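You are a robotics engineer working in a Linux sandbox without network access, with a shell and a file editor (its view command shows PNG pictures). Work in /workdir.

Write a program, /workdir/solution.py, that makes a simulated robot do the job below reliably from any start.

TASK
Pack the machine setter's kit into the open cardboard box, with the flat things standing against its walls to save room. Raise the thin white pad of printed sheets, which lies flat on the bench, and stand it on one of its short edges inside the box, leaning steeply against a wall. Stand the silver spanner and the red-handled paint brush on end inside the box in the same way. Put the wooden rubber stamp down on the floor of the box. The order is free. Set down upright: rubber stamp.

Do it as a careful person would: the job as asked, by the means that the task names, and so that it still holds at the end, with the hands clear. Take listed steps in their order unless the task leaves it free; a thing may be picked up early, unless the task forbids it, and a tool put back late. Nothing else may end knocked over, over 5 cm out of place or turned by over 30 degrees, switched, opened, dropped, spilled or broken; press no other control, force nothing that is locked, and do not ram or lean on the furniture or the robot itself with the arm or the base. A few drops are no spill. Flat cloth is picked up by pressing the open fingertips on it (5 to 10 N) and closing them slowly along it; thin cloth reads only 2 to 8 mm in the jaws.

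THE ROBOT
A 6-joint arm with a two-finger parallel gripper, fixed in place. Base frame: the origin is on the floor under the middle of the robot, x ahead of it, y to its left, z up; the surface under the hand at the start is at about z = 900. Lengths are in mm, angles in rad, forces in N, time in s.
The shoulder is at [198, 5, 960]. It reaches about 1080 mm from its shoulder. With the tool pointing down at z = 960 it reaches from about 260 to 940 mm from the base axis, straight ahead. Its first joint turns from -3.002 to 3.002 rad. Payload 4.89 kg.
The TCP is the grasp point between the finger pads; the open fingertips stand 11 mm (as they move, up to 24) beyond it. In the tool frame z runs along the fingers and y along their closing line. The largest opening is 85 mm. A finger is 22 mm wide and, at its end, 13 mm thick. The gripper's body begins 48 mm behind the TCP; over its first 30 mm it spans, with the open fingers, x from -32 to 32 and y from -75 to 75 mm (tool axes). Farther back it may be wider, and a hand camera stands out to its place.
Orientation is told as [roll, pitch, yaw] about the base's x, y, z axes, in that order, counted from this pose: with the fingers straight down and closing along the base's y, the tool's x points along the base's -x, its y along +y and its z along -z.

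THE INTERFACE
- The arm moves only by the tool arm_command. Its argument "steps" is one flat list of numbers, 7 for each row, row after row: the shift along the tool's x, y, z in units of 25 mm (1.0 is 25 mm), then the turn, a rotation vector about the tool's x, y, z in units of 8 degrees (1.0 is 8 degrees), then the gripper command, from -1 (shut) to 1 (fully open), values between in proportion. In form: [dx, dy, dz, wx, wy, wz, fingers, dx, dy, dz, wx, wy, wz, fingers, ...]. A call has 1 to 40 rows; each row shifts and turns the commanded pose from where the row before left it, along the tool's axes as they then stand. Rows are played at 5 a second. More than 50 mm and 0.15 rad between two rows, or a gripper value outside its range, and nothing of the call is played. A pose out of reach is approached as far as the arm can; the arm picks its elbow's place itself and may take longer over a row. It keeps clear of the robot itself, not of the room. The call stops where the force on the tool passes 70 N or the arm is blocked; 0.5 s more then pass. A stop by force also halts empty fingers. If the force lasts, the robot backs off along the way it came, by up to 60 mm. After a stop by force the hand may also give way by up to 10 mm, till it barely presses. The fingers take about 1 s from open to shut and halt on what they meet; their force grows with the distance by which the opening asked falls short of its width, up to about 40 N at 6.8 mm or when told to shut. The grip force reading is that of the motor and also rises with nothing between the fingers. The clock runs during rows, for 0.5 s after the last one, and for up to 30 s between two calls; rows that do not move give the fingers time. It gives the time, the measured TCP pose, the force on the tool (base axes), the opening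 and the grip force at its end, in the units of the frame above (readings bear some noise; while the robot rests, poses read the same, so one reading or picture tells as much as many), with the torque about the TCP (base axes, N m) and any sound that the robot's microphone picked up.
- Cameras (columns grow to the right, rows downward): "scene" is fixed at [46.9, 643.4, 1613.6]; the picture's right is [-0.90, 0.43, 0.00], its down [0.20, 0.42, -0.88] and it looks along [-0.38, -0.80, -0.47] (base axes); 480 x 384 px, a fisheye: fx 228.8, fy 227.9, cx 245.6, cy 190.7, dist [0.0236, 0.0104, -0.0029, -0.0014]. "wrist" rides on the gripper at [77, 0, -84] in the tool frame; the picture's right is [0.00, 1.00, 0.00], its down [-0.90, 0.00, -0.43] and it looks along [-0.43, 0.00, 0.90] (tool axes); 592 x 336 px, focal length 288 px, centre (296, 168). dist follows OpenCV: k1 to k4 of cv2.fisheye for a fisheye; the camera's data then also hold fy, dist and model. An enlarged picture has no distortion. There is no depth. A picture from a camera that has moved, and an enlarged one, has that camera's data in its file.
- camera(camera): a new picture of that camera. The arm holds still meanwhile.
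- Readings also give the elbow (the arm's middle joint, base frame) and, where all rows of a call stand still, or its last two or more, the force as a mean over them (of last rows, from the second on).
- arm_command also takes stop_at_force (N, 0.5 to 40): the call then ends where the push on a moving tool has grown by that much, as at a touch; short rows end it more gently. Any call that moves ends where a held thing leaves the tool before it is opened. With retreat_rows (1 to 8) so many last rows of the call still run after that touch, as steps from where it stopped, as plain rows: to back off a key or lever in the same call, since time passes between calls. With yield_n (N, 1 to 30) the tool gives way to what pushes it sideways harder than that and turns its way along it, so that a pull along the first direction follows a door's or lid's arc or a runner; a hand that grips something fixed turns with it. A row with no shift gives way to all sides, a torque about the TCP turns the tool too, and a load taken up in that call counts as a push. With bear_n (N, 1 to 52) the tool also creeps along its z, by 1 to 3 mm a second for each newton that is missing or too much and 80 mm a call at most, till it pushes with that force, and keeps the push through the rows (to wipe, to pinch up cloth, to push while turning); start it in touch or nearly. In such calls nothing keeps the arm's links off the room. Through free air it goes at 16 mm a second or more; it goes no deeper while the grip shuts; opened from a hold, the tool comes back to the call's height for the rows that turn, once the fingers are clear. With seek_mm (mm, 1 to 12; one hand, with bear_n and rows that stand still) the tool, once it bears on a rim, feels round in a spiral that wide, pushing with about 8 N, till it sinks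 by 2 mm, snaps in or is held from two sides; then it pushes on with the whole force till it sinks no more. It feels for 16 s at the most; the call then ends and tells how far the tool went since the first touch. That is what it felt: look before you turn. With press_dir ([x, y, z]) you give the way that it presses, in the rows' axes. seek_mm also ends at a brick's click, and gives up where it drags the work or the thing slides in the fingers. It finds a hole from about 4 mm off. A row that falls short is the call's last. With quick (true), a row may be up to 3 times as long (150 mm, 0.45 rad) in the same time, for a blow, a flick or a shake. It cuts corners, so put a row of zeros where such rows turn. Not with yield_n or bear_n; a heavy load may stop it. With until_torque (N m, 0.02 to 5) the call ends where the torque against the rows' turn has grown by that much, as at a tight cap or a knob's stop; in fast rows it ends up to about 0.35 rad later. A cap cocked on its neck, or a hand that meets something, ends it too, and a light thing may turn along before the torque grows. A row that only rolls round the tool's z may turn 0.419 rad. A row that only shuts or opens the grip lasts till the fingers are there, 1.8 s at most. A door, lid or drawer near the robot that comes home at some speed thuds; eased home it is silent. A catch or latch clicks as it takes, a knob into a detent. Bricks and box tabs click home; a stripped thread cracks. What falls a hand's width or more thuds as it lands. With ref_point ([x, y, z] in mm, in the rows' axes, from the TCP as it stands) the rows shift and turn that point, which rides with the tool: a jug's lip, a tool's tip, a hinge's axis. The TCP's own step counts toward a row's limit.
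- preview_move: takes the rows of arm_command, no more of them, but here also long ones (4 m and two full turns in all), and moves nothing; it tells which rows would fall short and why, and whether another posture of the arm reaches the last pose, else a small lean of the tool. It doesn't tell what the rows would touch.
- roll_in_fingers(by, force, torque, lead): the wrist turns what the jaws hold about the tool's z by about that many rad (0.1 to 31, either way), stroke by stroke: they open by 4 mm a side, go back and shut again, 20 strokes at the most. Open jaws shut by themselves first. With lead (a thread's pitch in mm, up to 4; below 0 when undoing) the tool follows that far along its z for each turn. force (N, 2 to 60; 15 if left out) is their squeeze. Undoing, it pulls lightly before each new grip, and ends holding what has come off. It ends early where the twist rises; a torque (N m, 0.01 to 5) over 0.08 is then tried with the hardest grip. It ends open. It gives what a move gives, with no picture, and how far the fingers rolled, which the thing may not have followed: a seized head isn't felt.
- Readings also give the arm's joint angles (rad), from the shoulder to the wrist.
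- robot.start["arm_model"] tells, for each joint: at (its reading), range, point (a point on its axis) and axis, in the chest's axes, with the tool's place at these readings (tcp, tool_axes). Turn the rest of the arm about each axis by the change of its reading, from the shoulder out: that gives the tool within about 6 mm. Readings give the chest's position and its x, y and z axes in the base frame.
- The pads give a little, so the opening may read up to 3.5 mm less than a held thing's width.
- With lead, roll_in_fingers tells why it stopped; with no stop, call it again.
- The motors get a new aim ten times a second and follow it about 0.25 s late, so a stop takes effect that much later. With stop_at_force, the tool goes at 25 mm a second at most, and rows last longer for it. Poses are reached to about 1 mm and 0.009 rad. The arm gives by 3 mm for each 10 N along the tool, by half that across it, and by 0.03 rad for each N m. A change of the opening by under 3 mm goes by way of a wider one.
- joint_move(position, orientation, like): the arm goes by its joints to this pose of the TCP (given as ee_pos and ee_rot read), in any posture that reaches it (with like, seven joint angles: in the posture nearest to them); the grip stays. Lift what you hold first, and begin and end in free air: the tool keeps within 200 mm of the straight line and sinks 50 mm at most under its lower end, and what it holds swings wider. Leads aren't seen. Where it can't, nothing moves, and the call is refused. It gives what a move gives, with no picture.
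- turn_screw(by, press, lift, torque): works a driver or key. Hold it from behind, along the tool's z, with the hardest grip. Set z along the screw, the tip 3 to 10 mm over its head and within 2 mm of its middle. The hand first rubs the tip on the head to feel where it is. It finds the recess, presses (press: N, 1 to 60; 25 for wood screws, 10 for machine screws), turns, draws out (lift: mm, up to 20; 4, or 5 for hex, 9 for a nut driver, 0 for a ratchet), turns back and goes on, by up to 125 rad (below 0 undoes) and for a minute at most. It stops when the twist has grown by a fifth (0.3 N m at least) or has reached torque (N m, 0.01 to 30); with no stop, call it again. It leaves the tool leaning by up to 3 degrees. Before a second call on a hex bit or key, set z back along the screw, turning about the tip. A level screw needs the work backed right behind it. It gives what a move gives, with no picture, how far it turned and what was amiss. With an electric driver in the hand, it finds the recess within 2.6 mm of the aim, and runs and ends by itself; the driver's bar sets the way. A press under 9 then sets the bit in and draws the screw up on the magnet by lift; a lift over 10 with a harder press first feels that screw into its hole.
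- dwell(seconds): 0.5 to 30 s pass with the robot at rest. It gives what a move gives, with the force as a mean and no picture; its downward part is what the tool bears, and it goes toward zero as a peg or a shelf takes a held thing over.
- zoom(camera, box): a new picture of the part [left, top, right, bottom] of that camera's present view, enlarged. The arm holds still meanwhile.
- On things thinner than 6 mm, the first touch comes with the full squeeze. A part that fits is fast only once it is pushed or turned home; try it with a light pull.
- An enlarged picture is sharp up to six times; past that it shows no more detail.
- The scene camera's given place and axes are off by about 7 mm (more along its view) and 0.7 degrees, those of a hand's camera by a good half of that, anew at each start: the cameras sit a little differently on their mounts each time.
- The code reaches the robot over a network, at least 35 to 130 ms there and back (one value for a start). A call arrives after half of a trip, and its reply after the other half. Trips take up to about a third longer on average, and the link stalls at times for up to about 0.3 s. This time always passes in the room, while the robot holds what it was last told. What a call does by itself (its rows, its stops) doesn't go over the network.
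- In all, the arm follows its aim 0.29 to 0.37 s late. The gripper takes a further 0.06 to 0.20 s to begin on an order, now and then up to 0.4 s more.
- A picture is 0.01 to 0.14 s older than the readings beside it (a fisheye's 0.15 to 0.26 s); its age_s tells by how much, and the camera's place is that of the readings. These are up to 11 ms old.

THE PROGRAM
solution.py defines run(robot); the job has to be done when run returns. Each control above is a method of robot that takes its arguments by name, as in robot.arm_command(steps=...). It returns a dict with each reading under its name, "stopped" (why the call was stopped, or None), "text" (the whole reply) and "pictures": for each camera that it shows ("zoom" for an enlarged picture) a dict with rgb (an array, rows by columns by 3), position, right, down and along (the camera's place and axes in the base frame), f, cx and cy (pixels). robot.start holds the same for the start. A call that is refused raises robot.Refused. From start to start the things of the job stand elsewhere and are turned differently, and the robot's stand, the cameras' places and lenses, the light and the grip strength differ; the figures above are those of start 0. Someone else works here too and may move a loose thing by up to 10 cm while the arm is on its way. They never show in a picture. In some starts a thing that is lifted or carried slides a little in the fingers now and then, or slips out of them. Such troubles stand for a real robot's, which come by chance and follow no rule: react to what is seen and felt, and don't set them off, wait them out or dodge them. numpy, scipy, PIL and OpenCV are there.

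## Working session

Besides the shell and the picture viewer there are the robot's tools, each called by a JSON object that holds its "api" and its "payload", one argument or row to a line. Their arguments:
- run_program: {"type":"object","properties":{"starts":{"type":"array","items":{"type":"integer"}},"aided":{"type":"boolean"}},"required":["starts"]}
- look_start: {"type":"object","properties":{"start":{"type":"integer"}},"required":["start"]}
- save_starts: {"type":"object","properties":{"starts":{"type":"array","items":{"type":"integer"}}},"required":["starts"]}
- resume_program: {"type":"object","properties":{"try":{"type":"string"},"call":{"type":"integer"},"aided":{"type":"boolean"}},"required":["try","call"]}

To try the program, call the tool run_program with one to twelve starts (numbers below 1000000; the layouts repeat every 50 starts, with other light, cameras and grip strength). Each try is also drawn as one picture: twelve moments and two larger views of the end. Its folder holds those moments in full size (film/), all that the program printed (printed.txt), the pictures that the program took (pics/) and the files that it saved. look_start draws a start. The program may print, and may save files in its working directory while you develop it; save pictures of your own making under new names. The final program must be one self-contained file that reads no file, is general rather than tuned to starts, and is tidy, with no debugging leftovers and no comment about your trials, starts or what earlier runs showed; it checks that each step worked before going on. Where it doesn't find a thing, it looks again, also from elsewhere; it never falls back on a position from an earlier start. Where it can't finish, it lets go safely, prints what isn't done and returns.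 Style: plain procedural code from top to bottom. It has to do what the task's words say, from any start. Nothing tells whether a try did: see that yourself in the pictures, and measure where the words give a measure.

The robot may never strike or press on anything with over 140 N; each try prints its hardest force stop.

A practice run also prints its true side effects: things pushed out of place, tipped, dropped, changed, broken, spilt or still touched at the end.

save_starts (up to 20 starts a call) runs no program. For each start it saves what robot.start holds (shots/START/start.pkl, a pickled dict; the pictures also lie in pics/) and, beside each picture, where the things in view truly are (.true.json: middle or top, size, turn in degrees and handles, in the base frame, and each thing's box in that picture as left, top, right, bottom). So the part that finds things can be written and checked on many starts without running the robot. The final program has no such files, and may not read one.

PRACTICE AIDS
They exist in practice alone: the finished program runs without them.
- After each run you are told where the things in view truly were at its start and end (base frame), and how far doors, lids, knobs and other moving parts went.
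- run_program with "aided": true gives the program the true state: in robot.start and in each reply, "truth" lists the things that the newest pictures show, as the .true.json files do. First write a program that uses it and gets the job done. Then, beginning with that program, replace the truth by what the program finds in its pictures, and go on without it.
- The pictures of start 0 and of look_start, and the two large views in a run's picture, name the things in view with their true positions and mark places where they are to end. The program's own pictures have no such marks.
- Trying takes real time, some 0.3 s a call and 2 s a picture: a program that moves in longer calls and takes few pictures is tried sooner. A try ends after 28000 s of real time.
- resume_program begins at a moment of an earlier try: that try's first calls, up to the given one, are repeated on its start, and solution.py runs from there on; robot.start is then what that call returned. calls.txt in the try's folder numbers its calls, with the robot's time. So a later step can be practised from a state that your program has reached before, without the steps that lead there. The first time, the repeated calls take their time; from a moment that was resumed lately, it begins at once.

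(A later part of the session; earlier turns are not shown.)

```bash
cd /workdir/src; cat d_2plan.py
```

```text
# ---------------------------------------------------------------- planning

def slanted(toward, tilt, camera_up=True):
    """Tool axes that lean `tilt` from straight down toward a level direction, with the fingers level."""
    side = np.cross(EZ, toward)
    return tool_axes(toward * np.sin(tilt) - EZ * np.cos(tilt), -side if camera_up else side)


def side_grasp(name, at, end, tilt, camera_up):
    """The tool's pose in the frame of the spanner or the brush, its fingertips astride it on the bench."""
    corner = [-11 if camera_up else 11, 0, tip_z(open_for(name, at))]
    return tool_at(np.array([at, 0, -SIZE[name][2] / 2]), corner, slanted(end * EX, tilt * DEG, camera_up))


def steep_grasps(name, T):
    """Ways to take a lying thing from above, between the walls of the box: (cost, kind, tool pose in its frame)."""
    places = {"stamp": [(KNOB_Z * EZ, 0)], "spanner": [(x * EX, abs(x) / 6) for x in (0, -25, 25, -45, 45)],
              "brush": [(28 * EX, 0), (-70 * EX, 3), (-38 * EX, 5)]}[name]
    length = T[:3, 2] if name == "stamp" else T[:3, 0]
    across = unit(np.cross(EZ, length))
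    rolls = (0,) if name == "spanner" else (0, 12, -12, 22, -22)
    for (place, cost), pitch, roll, side in product(places, (0, 12, -12, 24, -24, 34, -34), rolls, (1, -1)):
        axes = turn(np.cross(across, EZ), roll * DEG) @ turn(across, pitch * DEG) @ tool_axes(-EZ, side * across)
        gap = open_for(name, place[0], True)
        tool = tool_at(placed(T, [place])[0], [0, 0, tip_z(gap) - 9], axes)
        tool = shifted(tool, max(FLOOR_Z + 1.5 * (name == "stamp") - lowest_tip(tool, gap), 0) * EZ)
        yield cost + abs(pitch) / 8 + abs(roll) / 2, None, np.linalg.inv(T) @ tool


def grasps(name, for_box):
    """Ways to grip a thing, to put it into the box or just to shift it: (cost, kind, tool pose in its frame)."""
    if name == "stamp":
        tilts = (0, 18, 30) if for_box else (0, 20, 32, 42, 52, 62, 75, 90, 105)
        for tilt, azimuth, beyond in product(tilts, np.arange(24) * np.pi / 12, (-1, 14)):
            askew = abs(np.sin(azimuth))
            grasp = tool_at(KNOB_Z * EZ, [0, 0, beyond], slanted(heading(azimuth), tilt * DEG))
            yield tilt / 6 + 3 * askew + (beyond + 1) / 5, (tilt, round(askew)), grasp
    elif for_box:
        for (end, at, cost), more in product(HOLDS[name], (0, -7, 6)):
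            yield cost + abs(more) / 2, (end, more), side_grasp(name, at, end, SLANT[name] + more, True)
    else:
        for (rank, at), end, tilt in product(enumerate(BALANCE[name]), (1, -1), (0, 15, 30)):
            yield 5 * rank + tilt / 5, None, side_grasp(name, at - end * 11 * (tilt == 0), end, tilt, True)


def open_for(name, x, tight=False):
    return (62.0 if name == "stamp" else 2 * half_width(name, x) + 25) - 11 * tight


def ground_under(T):
    return FLOOR_Z if in_box(T) else BENCH_Z


def hover_over(T):
    """How high over a thing the hand comes and goes."""
    return 225.0 if in_box(T) else HOVER


def clear_of_walls(tool, gap):
    return from_box(placed(tool, finger_balls(gap)[:, :3])).min() > 6


def lowest_tip(tool, gap):
    """The height of the lowest corner of the fingertips."""
    return placed(tool, block((-11, 11), (-gap / 2, gap / 2), [tip_z(gap)]))[:, 2].min()


def detour(goal):
    """A cost for not staying where the tool already is."""
    return min(apart(goal, job.aim) / 20, 8)


def wall_spots():
    """Places at the foot of the box's walls: (outward direction, point, whether the wall is a long one, offset)."""
    for wall in range(4):
        out = heading(yaw_of(job.box) + wall * np.pi / 2)
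        middle = job.box[:3, 3] + out * BOX_HALF[wall % 2] + (FLOOR_Z - BENCH_Z) * EZ
        for offset in (0, 15, -15, 30, -30, 42, -42) if wall % 2 else (0, 12, -12):
            yield out, middle + offset * np.cross(EZ, out), wall % 2 == 1, offset


def leaning(name, foot, out, lean, end=1, face=1):
    """The pose of a thing that stands on its `end` with its lower edge at `foot`, leaning outward."""
    up, inward = EZ * np.cos(lean) + out * np.sin(lean), EZ * np.sin(lean) - out * np.cos(lean)
    axes = np.column_stack([-end * up, np.cross(face * inward, -end * up), face * inward])
    return pose(foot + up * SIZE[name][0] / 2 + inward * SIZE[name][2] / 2, axes)


def plan_stand(grip, least):
    """Where to set the stamp down: tool poses from over the box to the floor."""
    plans = []
    for x, y, yaw in product((0, 20, -20, 40, -40), (0, 15, -15), np.arange(24) * np.pi / 12):
        T = job.box @ flat_pose(x, y, FLOOR_Z - BENCH_Z + SIZE["stamp"][2] / 2, yaw)
        low = T @ np.linalg.inv(grip)
        way = [shifted(low, 225 * EZ), low]
        cost = abs(x) / 8 + abs(y) / 3 + 6 * abs(np.sin(yaw)) + detour(way[0])
        plans.append((cost, [(way, 55, "stamp", grip, True)], SimpleNamespace(way=way, rest=T)))
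    return best_plan(plans, least)


def plan_lean(name, grip, least):
    """Where to lean the spanner or the brush: tool poses from over the box to the wall, and away again."""
    end = np.sign(grip[:3, 0] @ grip[:3, 3])
    reach = min(SIZE[name][0] * np.sin(LEAN), (RIM_Z - FLOOR_Z) * np.tan(LEAN))
    gap = 2 * half_width(name, np.linalg.inv(grip)[0, 3]) + 14
    plans = []
    for (out, point, long_wall, offset), stand_off in product(wall_spots(), (2.5, 8, 14)):
        low = leaning(name, point - out * (reach + stand_off), out, LEAN, end) @ np.linalg.inv(grip)
        rest = leaning(name, point - out * (reach + stand_off), out, LEAN + stand_off / 170, end)
        clear = -out * (14 if SIZE[name][0] < RIM_Z - FLOOR_Z else 5)
        way = [shifted(low, 225 * EZ + clear), shifted(low, 20 * EZ + clear), shifted(low, 9 * EZ), low]
        back = shifted(low, -28 * low[:3, 2])
        away = [low, back, shifted(back, 130 * EZ)]
        cost = abs(offset) / 10 + (0 if long_wall else 4) + stand_off + crowding(point, 110) + detour(way[0])
        plans.append((cost, [(way, gap, name, grip, True), (away, gap, name, None, True)],
                      SimpleNamespace(way=way, away=away, gap=gap, rest=rest, out=out)))
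    return best_plan(plans, least)


def crowding(point, within_mm):
    """A cost for standing near what already leans in the box."""
    return sum(max(0, within_mm - np.linalg.norm(job.things[name][:2, 3] - point[:2])) / 3
               for name in job.packed if name != "stamp")


def tip_over(foot, out, side):
    """Tool poses in which the inner finger tips the pad from leaning inward to past upright, and withdraws."""
    axes = tool_axes(out * np.sin(PAD_TILT) - EZ * np.cos(PAD_TILT), side * out)
    poses = []
    for share in np.linspace(0, 1, 8):
        lean = PAD_TILT - share * (PAD_TILT + 5 * DEG)
        tip = foot - 3 * out + (EZ * np.cos(lean) - out * np.sin(lean)) * (122 + 13 * share)
        poses.append(tool_at(tip, [0, -side * PAD_GAP / 2, tip_z(PAD_GAP)], axes))
    return poses + [shifted(poses[-1], 25 * EZ), shifted(poses[-1], 130 * EZ)]


def plan_pad(grip, least):
    """Where to lean the pad; for the last stretch it is tilted away from the wall, which leaves room for the hand."""
    plans = []
    for (out, point, long_wall, offset), side in product(wall_spots(), (1, -1)):
        foot = point - PAD_FOOT * out
        axes = tool_axes(out * np.sin(PAD_TILT) - EZ * np.cos(PAD_TILT), side * out)
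        low = tool_at(foot + EZ, placed(grip, [[SIZE["pad"][0] / 2, 0, 0]])[0], axes)
        high = pose(foot, turn(np.cross(EZ, out), PAD_TILT + 8 * DEG)) @ shifted(low, -foot)
        way = [shifted(high, 225 * EZ), shifted(high, 95 * EZ), shifted(low, 20 * EZ), low]
        rest = leaning("pad", foot + 3 * out, out, np.arcsin((PAD_FOOT - 3) / SIZE["pad"][0]))
        cost = abs(offset) / 10 + (6 if long_wall else 0) + crowding(point, 110) + detour(way[0])
        legs = [(way, PAD_GAP, "pad", grip, True), (tip_over(foot, out, side), PAD_GAP, "pad", None, True)]
        plans.append((cost, legs, SimpleNamespace(way=way, rest=rest, out=out, side=side)))
    return best_plan(plans, least)


def plan_place(name, grip, least):
    if name == "stamp":
        return plan_stand(grip, least)
    return plan_pad(grip, least) if name == "pad" else plan_lean(name, grip, least)


def plan_grasp(name, T, least, dearest=np.inf, for_box=True):
    """The best tool pose, in the thing's frame, that can take it at T and also put it where it is to go."""
    plans, boxed = [], in_box(T)
    for cost, kind, grasp in steep_grasps(name, T) if boxed and not for_box else grasps(name, for_box):
        gap, tool = open_for(name, grasp[0, 3], boxed), T @ grasp
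        if cost <= dearest and clear_of_walls(tool, gap) and (name != "stamp" or lowest_tip(tool, gap) > ground_under(T) + 1):
            legs = [([tool, shifted(tool, hover_over(T) * EZ)], gap, name, None if boxed else np.linalg.inv(grasp), True)]
            plans.append((cost, legs, (kind, grasp)))
    while (choice := best_plan(plans, least)) is not None:
        if not for_box or plan_place(name, np.linalg.inv(choice[1]), np.clip(least, 4, 7)) is not None:
            return choice[1]
        plans = [plan for plan in plans if plan[2][0] != choice[0]]
    return None


def plan_set_down(name, grip, choosy=True):
    """Where on the bench to put a held thing, if choosy so that it can be taken well from there.

    A stamp that lay in the box is put down as it lay, and stood up with the next grip.
    """
    gap, T = open_for(name, np.linalg.inv(grip)[0, 3]), job.things[name]
    lying = name == "stamp" and in_box(T) and T[2, 2] < 0.5
    for _, goal in open_places(name):
        if lying:
            goal = pose([*goal[:2, 3], T[2, 3] - FLOOR_Z + BENCH_Z], goal[:3, :3] @ T[:3, :3])
        low = goal @ np.linalg.inv(grip)
        way = [shifted(low, 1.5 * HOVER * EZ), low]
        if free_place(name, goal) and room_along(way, gap, name, grip, True) > 9:
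            if not choosy or plan_grasp(name, goal, 12, 12 if lying else 5, not lying) is not None:
                return SimpleNamespace(way=way, gap=gap, rest=goal)
    return None


def presses(name, gap):
    """Ways to put both fingertips on a flat thing: (cost, tool pose in the thing's frame)."""
    top = 1.0 if name == "spanner" else SIZE[name][2] / 2
    spots = [(0, 0)] if gap else product((0, -30, 30, -55, 55), (0, -30, 30))
    azimuths = np.arange(0, 360, 90 if gap else 45) * DEG
    for spot, azimuth, tilt, camera_up in product(spots, azimuths, (0, 15, 28, 42), (True, False)):
        x, y = (np.add(spot, np.outer((-1, 1), heading(azimuth + np.pi / 2)[:2]) * (gap / 2 + 4))).T
        if (tilt or camera_up) and np.all(np.abs(y) < half_width(name, x)):
            edge = 0 if tilt == 0 else -11 if camera_up else 11
            press = tool_at(np.array([*spot, top]), [edge, 0, tip_z(gap)], slanted(heading(azimuth), tilt * DEG, camera_up))
            yield tilt / 4 + np.hypot(*spot) / 8 + (0 if camera_up else 8), press


def free_presses(name, gap, least):
    """The cheapest presses for which the hand has room where the thing lies."""
    T = job.things[name]
    free = ((cost, press) for cost, press in sorted(presses(name, gap), key=lambda entry: entry[0])
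            if room_along([T @ press, shifted(T @ press, HOVER * EZ)], gap, name, None, True) >= least)
    return list(islice(free, 12))


def pinch_way(T, side):
    """Tool poses that bring the jaws round the pad's overhanging end and raise it into line with them."""
    along = T[:3, 0]
    z, up = along * np.cos(PINCH) - EZ * np.sin(PINCH), along * np.sin(PINCH) + EZ * np.cos(PINCH)
    axes, length = tool_axes(z, side * up), SIZE["pad"][0]
    far_end = T[:3, 3] + along * length / 2 - 3 * EZ
    poses = []
    for share in np.linspace(0, 1, 6):
        slope = share * (PINCH - 5.5 * DEG)
        near_end = far_end - length * (along * np.cos(slope) - EZ * np.sin(slope))
        poses.append(tool_at(near_end, [0, side * (5 * (1 - share) - PINCH_GAP / 2), tip_z(PINCH_GAP) - 28], axes))
    back = shifted(poses[0], -45 * z)
    return [shifted(back, 90 * EZ), back] + poses


def pad_grip(side):
    return pose([0, 0, 73.5], np.column_stack([EZ, side * EX, side * EY]))


def plan_pinch(T, least):
    """The tool's way to pinch the pad where it lies, with the pad's x pointing onto the bench; or None."""
    plans = []
    for side, inward in product((1, -1), (90, 40)):
        way = pinch_way(T, side)
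        lift = [way[-1], shifted(way[-1], 25 * EZ + 15 * T[:3, 0]), shifted(way[-1], 45 * EZ + inward * T[:3, 0])]
        legs = [(way, PINCH_GAP, "pad", None, True), (lift, 6, "pad", pad_grip(side), True)]
        plans.append(((90 - inward) / 10, legs, SimpleNamespace(way=way, lift=lift, grip=pad_grip(side))))
    return best_plan(plans, least)


def open_places(name, on_edge=False):
    """Poses for a thing along the front of the bench or over its edge, nearest first, with their cost."""
    T, z = job.things[name], SIZE[name][2] / 2
    alongs = np.arange(job.bench_ends[0] + 120, job.bench_ends[1] - 120, 35)
    if on_edge:
        goals = [(abs(yaw) / 4, flat_pose(26 * np.cos(yaw * DEG), along, z, (yaw + flip) * DEG))
                 for along, yaw, flip in product(alongs, (0, 15, -15, 25, -25), (0, 180))]
    else:
        goals = [(cost, flat_pose(depth, along, z, yaw)) for (depth, cost), along, yaw
                 in product(((100, 3), (150, 0), (200, 0)), alongs[::2], np.arange(12) * np.pi / 6)]
    goals = [(cost, job.bench @ goal) for cost, goal in goals]
    goals = [(cost + np.linalg.norm(goal[:3, 3] - T[:3, 3]) / 30 + 3 * abs(wrap(yaw_of(goal) - yaw_of(T))), goal)
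             for cost, goal in goals if np.any(np.abs(within(job.box, goal[:3, 3])[:2]) > BOX_HALF + 90)]
    return sorted(goals, key=lambda entry: entry[0])


def bench_room(name, poses):
    """For each of these poses of a thing, its distance from the box, the clutter and the rest of the kit."""
    balls = thing_balls(name)
    points = placed(poses, balls[:, :3])
    return (np.minimum(from_box(points), from_others(points, name)) - balls[:, 3]).min(-1)


def free_place(name, T):
    return bench_room(name, T[None])[0] > 25


def inward_pad(T):
    return T if T[:3, 0] @ job.bench[:3, 0] > 0 else T @ pose([0, 0, 0], turn(EZ, np.pi))


def slides_freely(name, stations):
    room = bench_room(name, line(stations))
    return np.all(room >= np.minimum(room[0] - 1.5 + np.arange(len(room)), 12))


def best_slide(name, gap, pressing, ways, least):
    """Of these presses and these ways for a thing, the pair that leaves the hand most room; or None."""
    plans = []
    for (cost, press), way in product(pressing, ways):
        stations = list(line(way) @ press) + [shifted(way[-1] @ press, 130 * EZ)]
        plans.append((cost + 2 * len(way), [(stations, gap, name, None, True)], SimpleNamespace(gap=gap, press=press, way=way)))
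    return best_plan(plans, least)


def plan_slide(name, least):
    """How to slide a thing, under two spread fingertips, to where it can be taken; or None."""
    T, pressing = job.things[name], free_presses(name, PRESS_GAP, least)
    for _, goal in open_places(name, name == "pad")[:260] if pressing else []:
        ways = [[T, goal]] + [[T, pose(T[:3, 3] + share * (goal[:3, 3] - T[:3, 3]), axes), goal]
                              for share, axes in ((0.6, T[:3, :3]), (0.0, goal[:3, :3]))]
        ways = [way for way in ways if slides_freely(name, way)]
        if ways and (plan_pinch(inward_pad(goal), least + 8) if name == "pad" else plan_grasp(name, goal, least + 8, 5)) is not None:
            plan = best_slide(name, PRESS_GAP, pressing, ways, least)
            if plan is not None:
                return plan
    return None


def plan_nudge(name, least):
    """How to draw a thing out of a tight corner under the shut fingers; or None."""
    T, pressing = job.things[name], free_presses(name, SHUT, least)
    goals = np.array([shifted(T, far * heading(angle)) for far, angle in product((30, 60, 100, 150), np.arange(16) * np.pi / 8)])
    goals = np.concatenate([[T], goals[on_bench(goals[:, :3, 3], 60)]])
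    depth = within(job.bench, goals[:, :3, 3])[:, 0]
    worth = np.minimum(bench_room(name, goals), 70) - np.abs(depth - 120) / 4
    for k in np.argsort(-worth) if pressing else []:
        if worth[k] > worth[0] + 5 and slides_freely(name, [T, goals[k]]):
            plan = best_slide(name, SHUT, pressing, [[T, goals[k]]], least)
            if plan is not None:
                return plan
    return None


def plan_draw(name, least):
    """How to draw a thing that lies by a wall toward the middle of the box, under the shut fingers; or None."""
    T = job.things[name]
    balls = moved_balls(T, thing_balls(name))
    inward = (job.box[:3, 3] - T[:3, 3]) * [1, 1, 0]
    plans = []
    for ball, tilt, azimuth, spin in product(balls[::3], (0, 15, 28), np.arange(8) * np.pi / 4, np.arange(4) * np.pi / 2):
        axes = slanted(heading(yaw_of(job.box) + azimuth), tilt * DEG) @ turn(EZ, spin)
        tool = tool_at(ball[:3], [0, 0, tip_z(SHUT)], axes)
        tool = shifted(tool, (ball[2] + ball[3] - lowest_tip(tool, 2)) * EZ)
        drawn = shifted(tool, 0.7 * inward)
        if ball[2] < FLOOR_Z + 35 and clear_of_walls(tool, SHUT):
            legs = [([shifted(tool, 225 * EZ), tool, drawn, shifted(drawn, 225 * EZ)], SHUT, name, None, True)]
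            cost = tilt / 5 + np.linalg.norm(ball[:2] - T[:2, 3]) / 10 + (balls[:, 2].max() - ball[2]) / 2
            plans.append((cost, legs, [tool, drawn]))
    return best_plan(plans, least, 12)


def overhangs(T):
    """Whether the pad lies with one end far enough over the edge to be pinched."""
    slant = abs(T[:3, 0] @ job.bench[:3, 0])
    return slant > 0.85 and 8 < within(job.bench, T[:3, 3])[0] / slant < 34


def next_move(name):
    """What to do next with a thing on the bench: (kind of move, its plan), or None if the hand has no room."""
    T = job.things[name]
    for least, dearest in ((10, 8), (4, np.inf), (-3, np.inf)):
        if name == "pad":
            if overhangs(T) and not in_box(T) and (plan := plan_pinch(inward_pad(T), least)) is not None:
                return "pinch", plan
        elif (grasp := plan_grasp(name, T, least, dearest)) is not None:
            return "take", grasp
        elif (grasp := plan_grasp(name, T, least, for_box=False)) is not None:
            if plan_set_down(name, np.linalg.inv(grasp)) is not None:
                return "shift", grasp
        if in_box(T):
            if least == 4 and name != "pad" and not in_box(T, -85) and (plan := plan_draw(name, least)) is not None:
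                return "draw", plan
            continue
        if name in ("pad", "spanner") and (plan := plan_slide(name, least)) is not None:
            return "slide", plan
        if name != "stamp" and least < 10 and (plan := plan_nudge(name, least)) is not None:
            return "slide", plan
    return None
```

```bash
cd /workdir/src; cat d_3act.py; cat x_dev.py x_drop.py
```

```text
# ---------------------------------------------------------------- handling

def touch_down(goal, level):
    """Bring the fingertips down on a surface; tells how far over the expected level they came to rest."""
    if not creep(shifted(goal, 4 * EZ)):
        feel_down(9)
    log("touch", lowest_tip(job.tool, job.width) - level)
    return lowest_tip(job.tool, job.width) - level


def rise(by):
    """Go straight up by as much of this as the arm can."""
    tops = [shifted(job.aim, height * EZ) for height in np.linspace(by, by / 4, 4)]
    for top in [top for top in tops if joints_for(top[None]) is not None][:1] * 2:
        if play(line([job.aim, top], 15)[1:]) is None:
            break
    check_hold()


def hover(name, local, gap):
    """Bring the tool over a thing; tells whether that still lies where the plan has it."""
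    job.gap = gap
    travel(shifted(job.things[name] @ local, hover_over(job.things[name]) * EZ))
    if in_box(job.things[name]):
        return True
    if not look_again(name):
        return False
    over = shifted(job.things[name] @ local, HOVER * EZ)
    (go if apart(over, job.aim) < 40 else travel)(over)
    return True


def slide(name, plan):
    """Slide a flat thing along the bench under the fingertips."""
    if not hover(name, plan.press, plan.gap):
        return
    start = job.things[name]
    if abs(touch_down(start @ plan.press, lowest_tip(start @ plan.press, plan.gap))) < 3:
        push = dict(bear_n=12, press_dir=list(-job.aim[2, :3]))
        play([job.aim] * 4, **push)
        poses = line([start] + plan.way[1:], 10, 0.05)[1:] @ plan.press
        for part in np.array_split(poses, len(poses) // 40 + 1):
            part[:, 2, 3] = job.aim[2, 3]
            if play(part, **dict(push, press_dir=list(-job.aim[2, :3]))):
                break
        job.things[name] = job.tool @ np.linalg.inv(plan.press)
    rise(12)
    rise(120)
    look_again(name)


def draw(name, way):
    """Draw a thing along the floor of the box under the fingertips, with a light touch."""
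    job.gap = SHUT
    travel(shifted(way[0], 225 * EZ))
    if abs(touch_down(way[0], lowest_tip(way[0], SHUT))) < 9:
        play(line([job.aim, job.aim, shifted(job.aim, way[1][:3, 3] - way[0][:3, 3])], 6)[1:], bear_n=3, press_dir=list(-job.aim[2, :3]))
    rise(225)
    search(name)


def hold(name, grip):
    job.held, job.held_width, job.grip, job.first_grip = name, job.width, grip, grip
    log("held", name)


def take(name, grasp):
    """Grip the stamp, the spanner or the brush and lift it; tells whether it is in the hand."""
    gap = open_for(name, grasp[0, 3], in_box(job.things[name]))
    if not hover(name, grasp, gap):
        return False
    T = job.things[name]
    tool, ground = T @ grasp, ground_under(T)
    width = 2 * (KNOB_RADIUS if name == "stamp" else half_width(name, grasp[0, 3]))
    if name == "stamp" or lowest_tip(tool, gap) > ground + 4:
        there = not creep(tool) or job.tool[2, 3] < tool[2, 3] + 5
    else:
        high = touch_down(tool, ground)
        there, T = -3 < high < 8, shifted(T, high * (high > 3) * EZ)
        go(shifted(job.aim, (0.7 - (tip_z(width) - tip_z(gap)) * job.aim[2, 2]) * EZ))
    if there:
        set_gap(SHUT, 8)
        log("shut", job.width, width)
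    if not there or abs(job.width - width) > 6:
        set_gap(gap)
        rise(hover_over(T))
        look_again(name)
        return False
    hold(name, np.linalg.inv(job.tool) @ T)
    go(shifted(job.aim, 15 * EZ), step=5)
    go(shifted(job.aim, (hover_over(T) - 15) * EZ), step=12)
    return True


def pinch(plan):
    """Pinch the pad's overhanging end and lift it; tells whether it is in the hand."""
    job.gap = PINCH_GAP
    travel(plan.way[0])
    log("prepinch", snap())
    blocked = creep(plan.way[1], plan.way[2], force=6)
    if not blocked:
        go(*plan.way[3:], step=6)
        set_gap(SHUT, 4)
        log("shut", job.width, 6)
    if blocked or abs(job.width - SIZE["pad"][2]) > 3:
        set_gap(PINCH_GAP, 6)
        go(*plan.way[:2][::-1] if blocked else plan.way[::-1], step=10)
        search("pad")
        return False
    hold("pad", plan.grip)
    job.pinch = plan
    go(*plan.lift[1:], step=10)
    return True


def pack(name):
    """Get a thing into the box, moving it to a better place first where that is needed."""
    if name in job.lost:
        search(name)
    for _ in range(9):
        if name in job.packed:
            return
        move = next_move(name)
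        if move is None:
            job.lost.add(name)
            raise Setback(f"the hand has no room to take the {name}")
        kind, plan = move
        log("move", name, kind)
        if kind in ("slide", "draw"):
            (slide if kind == "slide" else draw)(name, plan)
        elif pinch(plan) if kind == "pinch" else take(name, plan):
            (set_down if kind == "shift" else put_in)(name)
    raise Setback(f"the {name} could not be gripped")


def set_down(name):
    """Put the held thing back on the bench; if it has pivoted in the fingers, the bench turns it back."""
    if name == "pad":
        travel(job.pinch.lift[-1])
        go(*job.pinch.lift[::-1], step=10)
        let_go(job.things[name], PINCH_GAP)
        go(*job.pinch.way[::-1], step=8)
        return
    plan = plan_set_down(name, job.first_grip) or plan_set_down(name, job.first_grip, False)
    if plan is None:
        raise Setback(f"the bench has no room for the {name}")
    travel(plan.way[0])
    if not creep(shifted(plan.way[1], 8 * EZ), force=3 if name == "stamp" else 8):
        feel_down(25, 2.0 if name == "stamp" else 4.0)
    if name != "stamp":
        go(shifted(job.aim, 0.7 * EZ))
    let_go(plan.rest, plan.gap, 6)
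    rise(HOVER)


def let_go(rest, gap, pace=3.0):
    job.things[job.held], job.held = rest, None
    set_gap(gap, pace)


def check_grip(view, doubt=1):
    """See how the spanner or the brush now sits in the fingers; tells whether it has moved there."""
    likeness, grip = grip_seen(view, doubt)
    log("grip", likeness, job.dbg, apart(grip, job.grip), view)
    moved = likeness > SURE["held"] and apart(grip, job.grip) > 7 * doubt
    if moved:
        job.grip = grip
    return moved


def line_up(name):
    """Carry the held thing to the mouth of the box; returns the plan and pictures that show the rim."""
    for first in (True, False):
        plan = plan_place(name, job.grip, 10) or plan_place(name, job.grip, 3)
        if plan is None:
            raise Setback(f"the box has no room for the {name}")
        travel(plan.way[0])
        views = [snap()]
        log("over", views[0])
        if name not in SLANT:
            return plan, views
        if not (first and check_grip(views[0])):
            creep(shifted(plan.way[0], -100 * EZ), force=3)
            return plan, views + [snap()]


def lower(name, plan, view):
    """Lower the held thing to the floor of the box; tells whether it stands there as planned."""
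    low = plan.way[-1]
    if name in SLANT and check_grip(view, 2):
        return False
    touched = creep(*plan.way[1:-1], shifted(low, 8 * EZ), force=3) or feel_down(22, 2.0)
    high = job.tool[2, 3] - low[2, 3]
    log("floor", touched, high)
    if not touched or high > 30:
        return False
    if name in SLANT:
        job.grip = job.grip @ pose(-high * (job.tool @ job.grip)[2, 0] * EX)
        check_grip(snap(), 2)
        length = (job.tool @ job.grip)[:3, 0]
        return abs(np.sign(length[2]) * length @ plan.out - np.sin(LEAN)) < 0.13
    return True


def put_in(name):
    """Carry the held thing into the box and leave it there."""
    if name in SLANT:
        check_grip(snap())
    for _ in range(4):
        plan, views = line_up(name)
        in_place = box_in_place(views)
        if in_place and lower(name, plan, views[-1]):
            break
        go(*[T for T in plan.way[::-1] if T[2, 3] > job.aim[2, 3]], step=12)
        if not in_place:
            find_box()
    else:
        raise Setback(f"the {name} did not come to stand on the floor of the box")
    job.packed.add(name)
    if name == "stamp":
        let_go(plan.rest, 55)
        go(plan.way[0])
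    elif name == "pad":
        foot = job.tool[:3, 3] + job.tool[:3, 2] * (FLOOR_Z + 1 - job.tool[2, 3]) / job.tool[2, 2]
        foot[2] = FLOOR_Z
        let_go(plan.rest, PAD_GAP)
        poses = tip_over(foot, plan.out, plan.side)
        go(*poses[1:-1], step=5)
        go(poses[-1])
    else:
        let_go(plan.rest, plan.gap)
        go(shifted(job.aim, plan.away[1][:3, 3] - plan.away[0][:3, 3]), step=10)
        go(plan.away[2])
    check_box()


def free_hand():
    """After a setback: raise the hand, and set down what it still holds or note where that was lost."""
    name = job.held
    if name:
        try:
            rise(60)
            return set_down(name)
        except Setback:
            if job.held and job.width > 0.4 * job.held_width:
                raise
        if job.held:
            job.things[name] = flat_pose(*(job.tool @ job.grip)[:2, 3], BENCH_Z + SIZE[name][2] / 2, 0)
        job.held = None
        job.lost.add(name)
    rise(100)


def run(robot):
    job.__dict__.update(robot=robot, camera_fix=np.eye(4), calibrated=False, cast=0, held=None, things={}, packed=set(), lost=set(),
                        gap=OPEN, dice=np.random.default_rng(1))
    note(robot.start)
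    job.aim = job.tool
    survey()
    job.lost = set(SIZE) - set(job.things)
    find_box()
    for name in [name for name in ORDER for _ in range(4)] + list(ORDER) * 2:
        if name not in job.packed:
            try:
                pack(name)
            except Setback as setback:
                log("setback", name, str(setback))
                free_hand()
    log("END", job.packed)


# ---- development wrapper
import pickle, time, traceback
NAMES={"pad of moulding recipe sheets":"pad","open cardboard box":"box","carton":"floor","spanner":"spanner","paint brush":"brush","rubber stamp":"stamp"}
DEV=SimpleNamespace(views=[],truth={},lines=[],others={},n=0,t0=0,ev=[],rest={})
def tp(t): return np.array(t.get('centre',t.get('top')),float)
def take_truth(truth,where):
    tr={}
    for t in truth or []:
        k=NAMES.get(t['name'])
        if k:
            old=DEV.truth.get(k); DEV.truth[k]=t; tr[k]=t
            if old is not None and k!=job.held and k!='floor' and np.linalg.norm(tp(t)-tp(old))>2.5: log('MOVED',k,tp(old),old.get('yaw'),'->',tp(t),t.get('yaw'),'tilt',t.get('tilt'),where)
        else:
            L=DEV.others.setdefault(t['name'],[]); p=tp(t) if ('centre' in t or 'top' in t) else None
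            if p is not None and all(np.linalg.norm(p-q)>4 for q in L):
                if job.reply['t']>60 and L: log('OTHER',t['name'],p,'tilt',t.get('tilt'),'nearest',min(np.linalg.norm(p-q) for q in L),where)
                L.append(p)
    return tr
def snap():
    r=job.robot.camera(camera="wrist"); v=view_of(r["pictures"]["wrist"]); v.truth=r.get('truth'); v.width=job.width
    v.n=len(DEV.views); DEV.views.append(v); v.held=job.held; v.grip=getattr(job,'grip',None); v.box=getattr(job,'box',None); v.things=dict(job.things); v.packed=list(job.packed)
    v.tr=take_truth(v.truth,f'pic{v.n}')
    return v
def fmt(a):
    if isinstance(a,SimpleNamespace):
        s=f'pic{a.n}'
        t=a.tr.get(a.held)
        if t:
            T=a.tool@a.grip; tl=np.degrees(np.arccos(T[2,2]))
            s+=f" inhand {within(a.tool,tp(t)).round(1)} model {a.grip[:3,3].round(1)} tilt {t.get('tilt')} model {tl:.0f}"
        return s
    if isinstance(a,np.ndarray): return str(a.round(1)) if a.shape!=(4,4) else f'[{a[0,3]:.1f} {a[1,3]:.1f} {a[2,3]:.1f} y{np.degrees(yaw_of(a)):.1f}]'
    if isinstance(a,(float,np.floating)): return f'{a:.2f}'
    return str(a)
def log(*a):
    s=' '.join(fmt(x) for x in a)
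    if a[0] in('spot','inbox','deep') and a[3] is not None:
        t=DEV.truth.get('floor' if a[1]=='box' else a[1]); m=180 if a[1] in('box','stamp') else 360
        if t: s+=f" err {within(flat_pose(*tp(t),t['yaw']*DEG),a[3][:3,3])[:2].round(1)} {(np.degrees(yaw_of(a[3]))-t['yaw']+m/2)%m-m/2:.1f} tilt {t.get('tilt')}"
        if t and a[0]!='spot': s+=f" my {np.degrees(np.arccos(a[3][2,2])):.0f} dz {a[3][2,3]-tp(t)[2]:.0f}"
        s+=f' pic{len(DEV.views)-1}'
    if a[0]=='held': DEV.t0=job.reply['t']
    if a[0] in('move','over','setback'): s+=f' call{DEV.n}'; pickle.dump(state(),open(f'state{DEV.n}.pkl','wb'))
    DEV.lines.append(f"{job.reply['t']:6.1f} {s}")
class Spy:
    def __init__(s,r): s.r=r; s.start=r.start; s.Refused=r.Refused
    def __getattr__(s,k):
        def f(**kw):
            DEV.n+=1; r=getattr(s.r,k)(**kw)
            if k=='arm_command':
                st=r.get('stopped'); snd=[v for kk,v in r.items() if 'sound' in kk and v]
                if 'out of reach' in r['text']: st=r['text'][:200]
                if (st and not('stop_at_force' in kw and 'as was asked' in st)) or snd:
                    DEV.lines.append(f"{r['t']:6.1f} call{DEV.n} STOP {str(st)[:110]} {snd} rows {len(kw['steps'])//7} p {r['ee_pos']} w {r['grip_width']} held {job.held} since {r['t']-DEV.t0:.1f}")
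                t=[t for t in r.get('truth') or [] if job.held and NAMES.get(t['name'])==job.held]
                if t:
                    p=within(pose(r['ee_pos'],Rotation.from_euler("xyz",r["ee_rot"]).as_matrix()@TOOL_DOWN),tp(t[0]))
                    old=DEV.rest.get(DEV.t0,job.grip[:3,3] if 0 else p); DEV.rest[DEV.t0]=p
                    if np.linalg.norm(p-old)>2.5: DEV.lines.append(f"{r['t']:6.1f} call{DEV.n} SLIP {job.held} {old.round(1)} -> {p.round(1)} w {r['grip_width']} tilt {t[0]['tilt']} since {r['t']-DEV.t0:.1f} z {r['ee_pos'][2]}")
            return r
        return f
def state(): return {k:v for k,v in job.__dict__.items() if k not in('robot','reply','dbg')}
def packed_view(v):
    d=dict(v.__dict__); d['rgb']=cv2.imencode('.jpg',v.rgb,[cv2.IMWRITE_JPEG_QUALITY,97,cv2.IMWRITE_JPEG_SAMPLING_FACTOR,cv2.IMWRITE_JPEG_SAMPLING_FACTOR_444])[1]; d['free']=cv2.imencode('.png',v.free)[1]
    return SimpleNamespace(**d)
_run=run
def run(robot):
    t0=time.process_time(); robot=Spy(robot)
    try: _run(robot)
    except Exception: log('CRASH',traceback.format_exc())
    log('cpu',time.process_time()-t0)
    end={k:(t.get('tilt'),t.get('foot_top_z')) for k,t in DEV.truth.items() if k in SIZE}
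    log('TRUE',end)
    open('log.txt','w').write('\n'.join(DEV.lines)+'\n')
    pickle.dump(dict(views=[packed_view(v) for v in DEV.views],job=state()),open('dump.pkl','wb'))
    for l in DEV.lines:
        if 'CRASH' in l or 'setback' in l: print(l[-200:])
    print(len(job.packed),'packed')

_line_up=line_up
DROPS=None
def line_up(name):
    global DROPS
    if DROPS is None:
        rng=DEV.rng=np.random.default_rng(int(abs(job.bench[0,3])*1000)); DROPS=[str(n) for n in rng.choice(PICK,NPICK,replace=False)]
    if name not in DROPS: return _line_up(name)
    DROPS.remove(name); rng=DEV.rng
    plan=plan_place(name,job.grip,10) or plan_place(name,job.grip,3); travel(plan.way[0])
    inward=(job.box[:3,3]-(job.tool@job.grip)[:3,3])*[1,1,0]
    T=shifted(job.aim,inward*rng.uniform(*INW)+[*rng.normal(0,20,2),rng.uniform(0,25)])
    m=(T@job.grip)[:3,3]; T=pose(m)@pose([0,0,0],Rotation.from_rotvec(rng.normal(0,0.25,3)).as_matrix())@shifted(T,-m)
    if room_along([job.aim,T],job.width,name,job.grip)>5: go(T)
    log('DROP',name,f'call{DEV.n}'); play([job.aim]*4,[60]*4); play([job.aim]*6,[0]*6); pickle.dump(state(),open(f'state{DEV.n}.pkl','wb')); log('dropped',f'call{DEV.n}'); check_hold()
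PICK,NPICK,INW=['stamp','brush','spanner'],3,(0.2,1.0)
```

```bash
cd /workdir/src; cat c_find.py
```

```text
# ---------------------------------------------------------------- finding things

def ramp(value, low, high):
    return np.clip((value - low) / (high - low), 0, 1)


def warmth(colour):
    """How much each pixel has the hue of wood or cardboard."""
    red, green, blue = np.moveaxis(colour, -1, 0)
    return ramp(red - blue, 0.17, 0.31) * ramp(red - blue, 0.85, 0.72) * ramp(red - green, 0.48, 0.38)


def traits_of(colour, level):
    """Maps of the TRAITS, and two of edge direction, for a picture laid out in cells."""
    red, green, blue = np.moveaxis(colour, -1, 0)
    grey = colour.mean(2)
    dx, dy = (cv2.Sobel(grey, cv2.CV_32F, *order, scale=1 / 8) for order in ((1, 0), (0, 1)))
    power = blur(dx * dx + dy * dy, 1.0)
    tint = blur(blue - (red + green) / 2, 0.8)
    return np.array([
        np.ones_like(grey),
        ramp(red - green, 0.45, 0.75),
        warmth(colour),
        ramp(level - grey, 0.7, 1.1),
        ramp(np.abs(red - blue), 0.25, 0.45),
        ramp(cv2.morphologyEx(tint, cv2.MORPH_TOPHAT, np.ones((9, 9))), 0.03, 0.2),
        ramp(blur(cv2.morphologyEx(grey, cv2.MORPH_BLACKHAT, np.ones((7, 7))), 1.5), 0.015, 0.08),
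        ramp(cv2.morphologyEx(blur(grey, 1.0), cv2.MORPH_BLACKHAT, np.ones((21, 21))), 0.05, 0.5),
        power / (power + 0.025 ** 2),
        blur(dx * dx - dy * dy, 1.0) / (power + 0.025 ** 2),
        blur(2 * dx * dy, 1.0) / (power + 0.025 ** 2)])


def trait_maps(views, plane, half, masks):
    """The traits on a patch of a plane, blended over the views; the last 12 are edges by direction."""
    x, y = np.meshgrid(*(np.arange(-reach, reach + CELL, CELL, np.float32) for reach in half))
    points = placed(plane, np.dstack([x, y, 0 * x]))
    sums = np.zeros((len(TRAITS) + 2,) + x.shape, np.float32)
    for view, mask in zip(views, masks):
        spots = pixels(view, points).astype(np.float32)
        seen = cv2.erode(sample(mask, spots), np.ones((5, 5))) > 0
        if seen.any():
            rows, columns = np.nonzero(seen)
            part = np.s_[max(rows.min() - 8, 0):rows.max() + 8, max(columns.min() - 8, 0):columns.max() + 8]
            far = np.linalg.norm(points[part] - view.pose[:3, 3], axis=-1)
            colour = blur(log_colour(view), max(0.5, 0.4 * CELL * view.lens[0, 0] / far[seen[part]].min()))
            laid_out = cv2.remap(colour, spots[part], None, cv2.INTER_LINEAR, borderMode=cv2.BORDER_REPLICATE)
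            traits = traits_of(laid_out, np.percentile(colour[view.free > 0].mean(1), 80))
            sums[:, part[0], part[1]] += traits * (seen[part] * (1000 / far) ** 4).astype(np.float32)
    maps = sums / np.maximum(sums[0], 1e-6)
    edges = [maps[-2] * np.cos(angle) + maps[-1] * np.sin(angle) for angle in np.arange(12) * np.pi / 6]
    return np.concatenate([maps[:-2], edges]).astype(np.float32)


def outline(name, grown=0.0, count=48):
    """Points (x, y, direction of the normal) round a thing as seen from above."""
    if name in ("spanner", "brush"):
        x = np.linspace(-0.5, 0.5, 60) * SIZE[name][0]
        side = np.column_stack([x, half_width(name, x)])
        corners = np.vstack([side * [1, -1], side[::-1]])
    else:
        half = RIM_HALF if name == "box" else np.array(SIZE[name][:2]) / 2
        corners = np.array([(-1, -1), (1, -1), (1, 1), (-1, 1)]) * half
    corners = np.vstack([corners, corners[0]])
    legs = np.diff(corners, axis=0)
    way = np.concatenate([[0], np.cumsum(np.linalg.norm(legs, axis=1))])
    stops = (np.arange(count) + 0.5) * way[-1] / count
    leg = unit(legs[np.searchsorted(way, stops) - 1])
    normal = np.column_stack([leg[:, 1], -leg[:, 0]])
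    points = np.column_stack([np.interp(stops, way, values) for values in corners.T]) + grown * normal
    return np.column_stack([points, np.arctan2(normal[:, 1], normal[:, 0])])


def probe_rows(cues):
    """One row for each spot of each cue (trait, weight, spots, ...); the spots share their cue's weight."""
    return np.array([(*spot, (*TRAITS, "edge").index(trait), weight / len(spots), *more)
                     for trait, weight, spots, *more in cues for spot in spots])


def looks_of(name):
    """What a thing looks like from above: rows of x, y, direction, trait and weight."""
    def patch(xs, ys):
        return block(xs, ys, [0])

    rim = outline(name)
    if name == "box":
        cues = [("warm", 0.7, outline(name, -3)), ("warm", -0.7, outline(name, 3)), ("warm", 0.3, outline(name, -15)),
                ("warm", -0.3, outline(name, 15))]
    elif name == "spanner":
        body = patch(range(-60, 61, 10), [0])
        ends = patch([-106, -99, 101, 108], [-5, 0, 5])
        cues = [("edge", 0.5, rim), ("shade", 0.2, body), ("shade", 0.2, patch([-78, -75], [-1.5, 1.5])),
                ("busy", 0.1, patch([64, 72, 80], [-11, 11])), ("busy", -0.5, outline(name, 13)), ("shade", -0.4, ends),
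                ("vivid", -0.5, body), ("dark", -0.2, body)]
    elif name == "brush":
        cues = [("edge", 0.3, rim), ("red", 0.4, outline(name, -6)[rim[:, 0] < 9]), ("red", -0.3, outline(name, 6)),
                ("dark", 0.3, patch([59, 82, 104], [-19, 0, 19])), ("dark", -0.3, outline(name, 6)),
                ("red", -0.1, patch([21, 46], [-15, 0, 15])), ("dark", -0.1, patch([21, 46], [-15, 0, 15]))]
    else:
        text = np.vstack([patch([-58, -46, 14, 26], range(-40, 21, 12)), patch(range(-60, 61, 12), [36])])
        blank = np.vstack([patch([-12, -2, 62], range(-40, 21, 12)), patch([48], [-40, -28, 8, 20])])
        cues = [("edge", 0.45, rim), ("spine", 0.2, patch(range(-66, 67, 12), [51])), ("ink", 0.35, text),
                ("ink", -0.35, blank), ("vivid", -0.5, text), ("dark", -0.5, text)]
    return probe_rows(cues)


def probes_at(looks, yaw):
    """Cell offsets and map numbers of a thing's probes when it is turned by yaw."""
    direction = np.round((looks[:, 2] + yaw) * 12 / np.pi) % 12
    layers = looks[:, 3] + np.where(looks[:, 3] == len(TRAITS), direction, 0)
    return looks[:, :2] @ turn(EZ, yaw)[:2, :2].T / CELL, layers.astype(int)


def match(looks, views, masks, plane, half, bonus=0.0):
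    """The best (likeness, pose) of a thing that has these looks in the plane, its middle within `half` of the origin.

    A pose close to the plane's own frame is preferred by the bonus.
    """
    border = int(np.linalg.norm(looks[:, :2], axis=1).max() / (2 * CELL)) + 2
    half = (np.ceil(np.array(half) / (2 * CELL)) + border) * 2 * CELL
    maps = trait_maps(views, plane, half, masks)
    coarse = np.array([cv2.pyrDown(layer) for layer in maps])
    height, width = np.array(coarse.shape[1:]) - 2 * border
    best, best_yaw = np.full((height, width), -1, np.float32), np.zeros((height, width))
    for yaw in np.arange(0, 360, 4) * DEG:
        offsets, layers = probes_at(looks, yaw)
        score = np.zeros_like(best)
        for (u, v), layer, weight in zip(np.round(offsets / 2).astype(int) + border, layers, looks[:, 4]):
            cv2.scaleAdd(coarse[layer, v:v + height, u:u + width], weight, score, score)
        best_yaw[score > best] = yaw
        best = np.maximum(best, score)
    seeds = [np.zeros(3)]
    for _ in range(3):
        v, u = np.unravel_index(best.argmax(), best.shape)
        seeds += [np.array([*((np.array([u, v]) + border) * 2 * CELL - half), 60 * (best_yaw[v, u] - flip)])
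                  for flip in (0, np.pi)]
        cv2.circle(best, (int(u), int(v)), 8, -1, -1)

    def probe(x, layers):
        spots = probes_at(looks, x[2] / 60)[0] + (x[:2] + half) / CELL
        return ndimage.map_coordinates(maps, [layers, spots[:, 1], spots[:, 0]], order=1)

    found = []
    for seed in seeds:
        layers = probes_at(looks, seed[2] / 60)[1]
        fit = climb(lambda x: probe(x, layers) @ looks[:, 4], seed, 2.0)
        likeness = probe(fit, layers) @ looks[:, 4] / max(probe(fit, 0 * layers) @ np.maximum(looks[:, 4], 0), 0.6)
        close = np.hypot(*fit[:2]) < 12 and abs(wrap(fit[2] / 60)) < 0.15
        found.append((likeness + bonus * close, likeness, plane @ flat_pose(*fit[:2], 0, fit[2] / 60)))
    return max(found, key=lambda entry: entry[0])[1:]


def climb(worth, start, step):
    """The nearest summit of a function."""
    simplex = start + np.vstack([0 * start, step * np.eye(len(start))])
    options = dict(initial_simplex=simplex, xatol=0.05, fatol=1e-4)
    return minimize(lambda x: -worth(x), start, method="Nelder-Mead", options=options).x


STAMP_RESTS = [pose(39 * EZ), pose(16.5 * EZ, turn(EX, 89 * DEG)), pose(24 * EZ, turn(EY, 103 * DEG))]


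def stamp_shape(view, T):
    """Mask of the pixels that the stamp would fill."""
    ring = np.array([heading(angle) for angle in np.arange(8) * np.pi / 4])
    knob = [ring * KNOB_RADIUS * np.cos(lift) + (KNOB_Z + KNOB_RADIUS * np.sin(lift)) * EZ
            for lift in np.array([-0.6, 0, 0.6, 1.2])]
    shape = np.zeros(view.free.shape, np.uint8)
    for part in (block((-31, 31), (-16, 16), (-36, -17)), np.vstack([7 * ring - 17 * EZ, 10 * ring + 10 * EZ]), np.vstack(knob)):
        blot(shape, view, placed(T, part), 1)
    return shape


def stamp_likeness(cuts, T):
    """How much more wood the views show within the stamp's outline than just round it."""
    sums = np.zeros(4)
    for cut in cuts:
        shape = stamp_shape(cut, T)
        ring = cv2.dilate(shape, np.ones((7, 7))) - shape
        sums += [np.vdot(area, values) for area in (shape, ring) for values in (cut.wood, cut.free)]
    return sums[0] / max(sums[1], 350 * len(cuts)) - sums[2] / max(sums[3], 1)


def cut_out(view, wood, mask, point):
    """The surroundings of a point in a view, at a fixed scale."""
    scale = np.linalg.norm(point - view.pose[:3, 3]) / view.lens[0, 0] / CELL
    warp = np.diag([scale, scale, 1])
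    warp[:2, 2] = 55 - scale * pixels(view, point)
    wood, free = (cv2.warpAffine(np.float32(image), warp[:2], (110, 110)) for image in (wood * mask, mask))
    return SimpleNamespace(pose=view.pose, lens=warp @ view.lens, wood=wood, free=free)


def match_stamp(views, masks, allowed):
    """The likeliest (likeness, pose) of the stamp on the bench, at a place that is allowed."""
    woods = [warmth(blur(log_colour(view), 0.7)) for view in views]
    seeds = []
    for view, mask, wood in zip(views, masks, woods):
        blobs = cv2.morphologyEx(np.uint8(wood > 0.5) * mask, cv2.MORPH_OPEN, np.ones((3, 3)))
        _, _, stats, middles = cv2.connectedComponentsWithStats(blobs)
        for area, point in zip(stats[1:, 4], at_height(view, middles[1:], BENCH_Z + 30)):
            area *= (within(view.pose, point)[2] / view.lens[0, 0]) ** 2
            if 900 < area < 7000 and allowed(point) and all(np.linalg.norm(point - seed) > 15 for seed in seeds):
                seeds.append(point)
    found = [(0.0, None)]
    for seed in seeds:
        order = np.argsort([np.linalg.norm(view.pose[:3, 3] - seed) for view in views])
        cuts = [cut_out(views[k], woods[k], masks[k], seed) for k in order]
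        cuts = [cut for cut in cuts if cut.free[40:70, 40:70].mean() > 0.4][:4]
        trials = [(stamp_likeness(cuts, flat_pose(*seed[:2], BENCH_Z, yaw) @ rest), yaw, rest)
                  for rest in STAMP_RESTS for yaw in np.arange(12) * np.pi / 6]
        for likeness, yaw, rest in sorted(trials, key=lambda trial: -trial[0])[:4]:
            if likeness > 0.25:
                def stand(x):
                    return flat_pose(x[0], x[1], BENCH_Z, x[2] / 25) @ rest
                T = stand(climb(lambda x: stamp_likeness(cuts, stand(x)), np.array([*seed[:2], 25 * yaw]), 5.0))
                found.append((stamp_likeness(cuts, T), T))
    return max(found, key=lambda entry: entry[0])


def beside_box(view):
    """Mask of the pixels that neither the hand nor the box hides."""
    across = np.linspace(-1, 1, 9)
    walls = block(*np.outer(RIM_HALF + 3, across), np.linspace(0, RIM_Z - BENCH_Z, 6))
    flaps = block(*np.outer(BOX_HALF + BOX_SKIRT, across), [95])
    mask = view.free.copy()
    blot(mask, view, placed(job.box, np.vstack([walls, flaps])), 0)
    return mask


def beside_held(view):
    """Mask of the pixels that neither the hand nor what it holds hides."""
    mask = view.free.copy()
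    if job.held:
        corners = block(*np.outer(np.array(SIZE[job.held]) / 2 + 6, (-1, 1)))
        blot(mask, view, placed(view.tool @ job.grip, corners), 0)
    return mask
```

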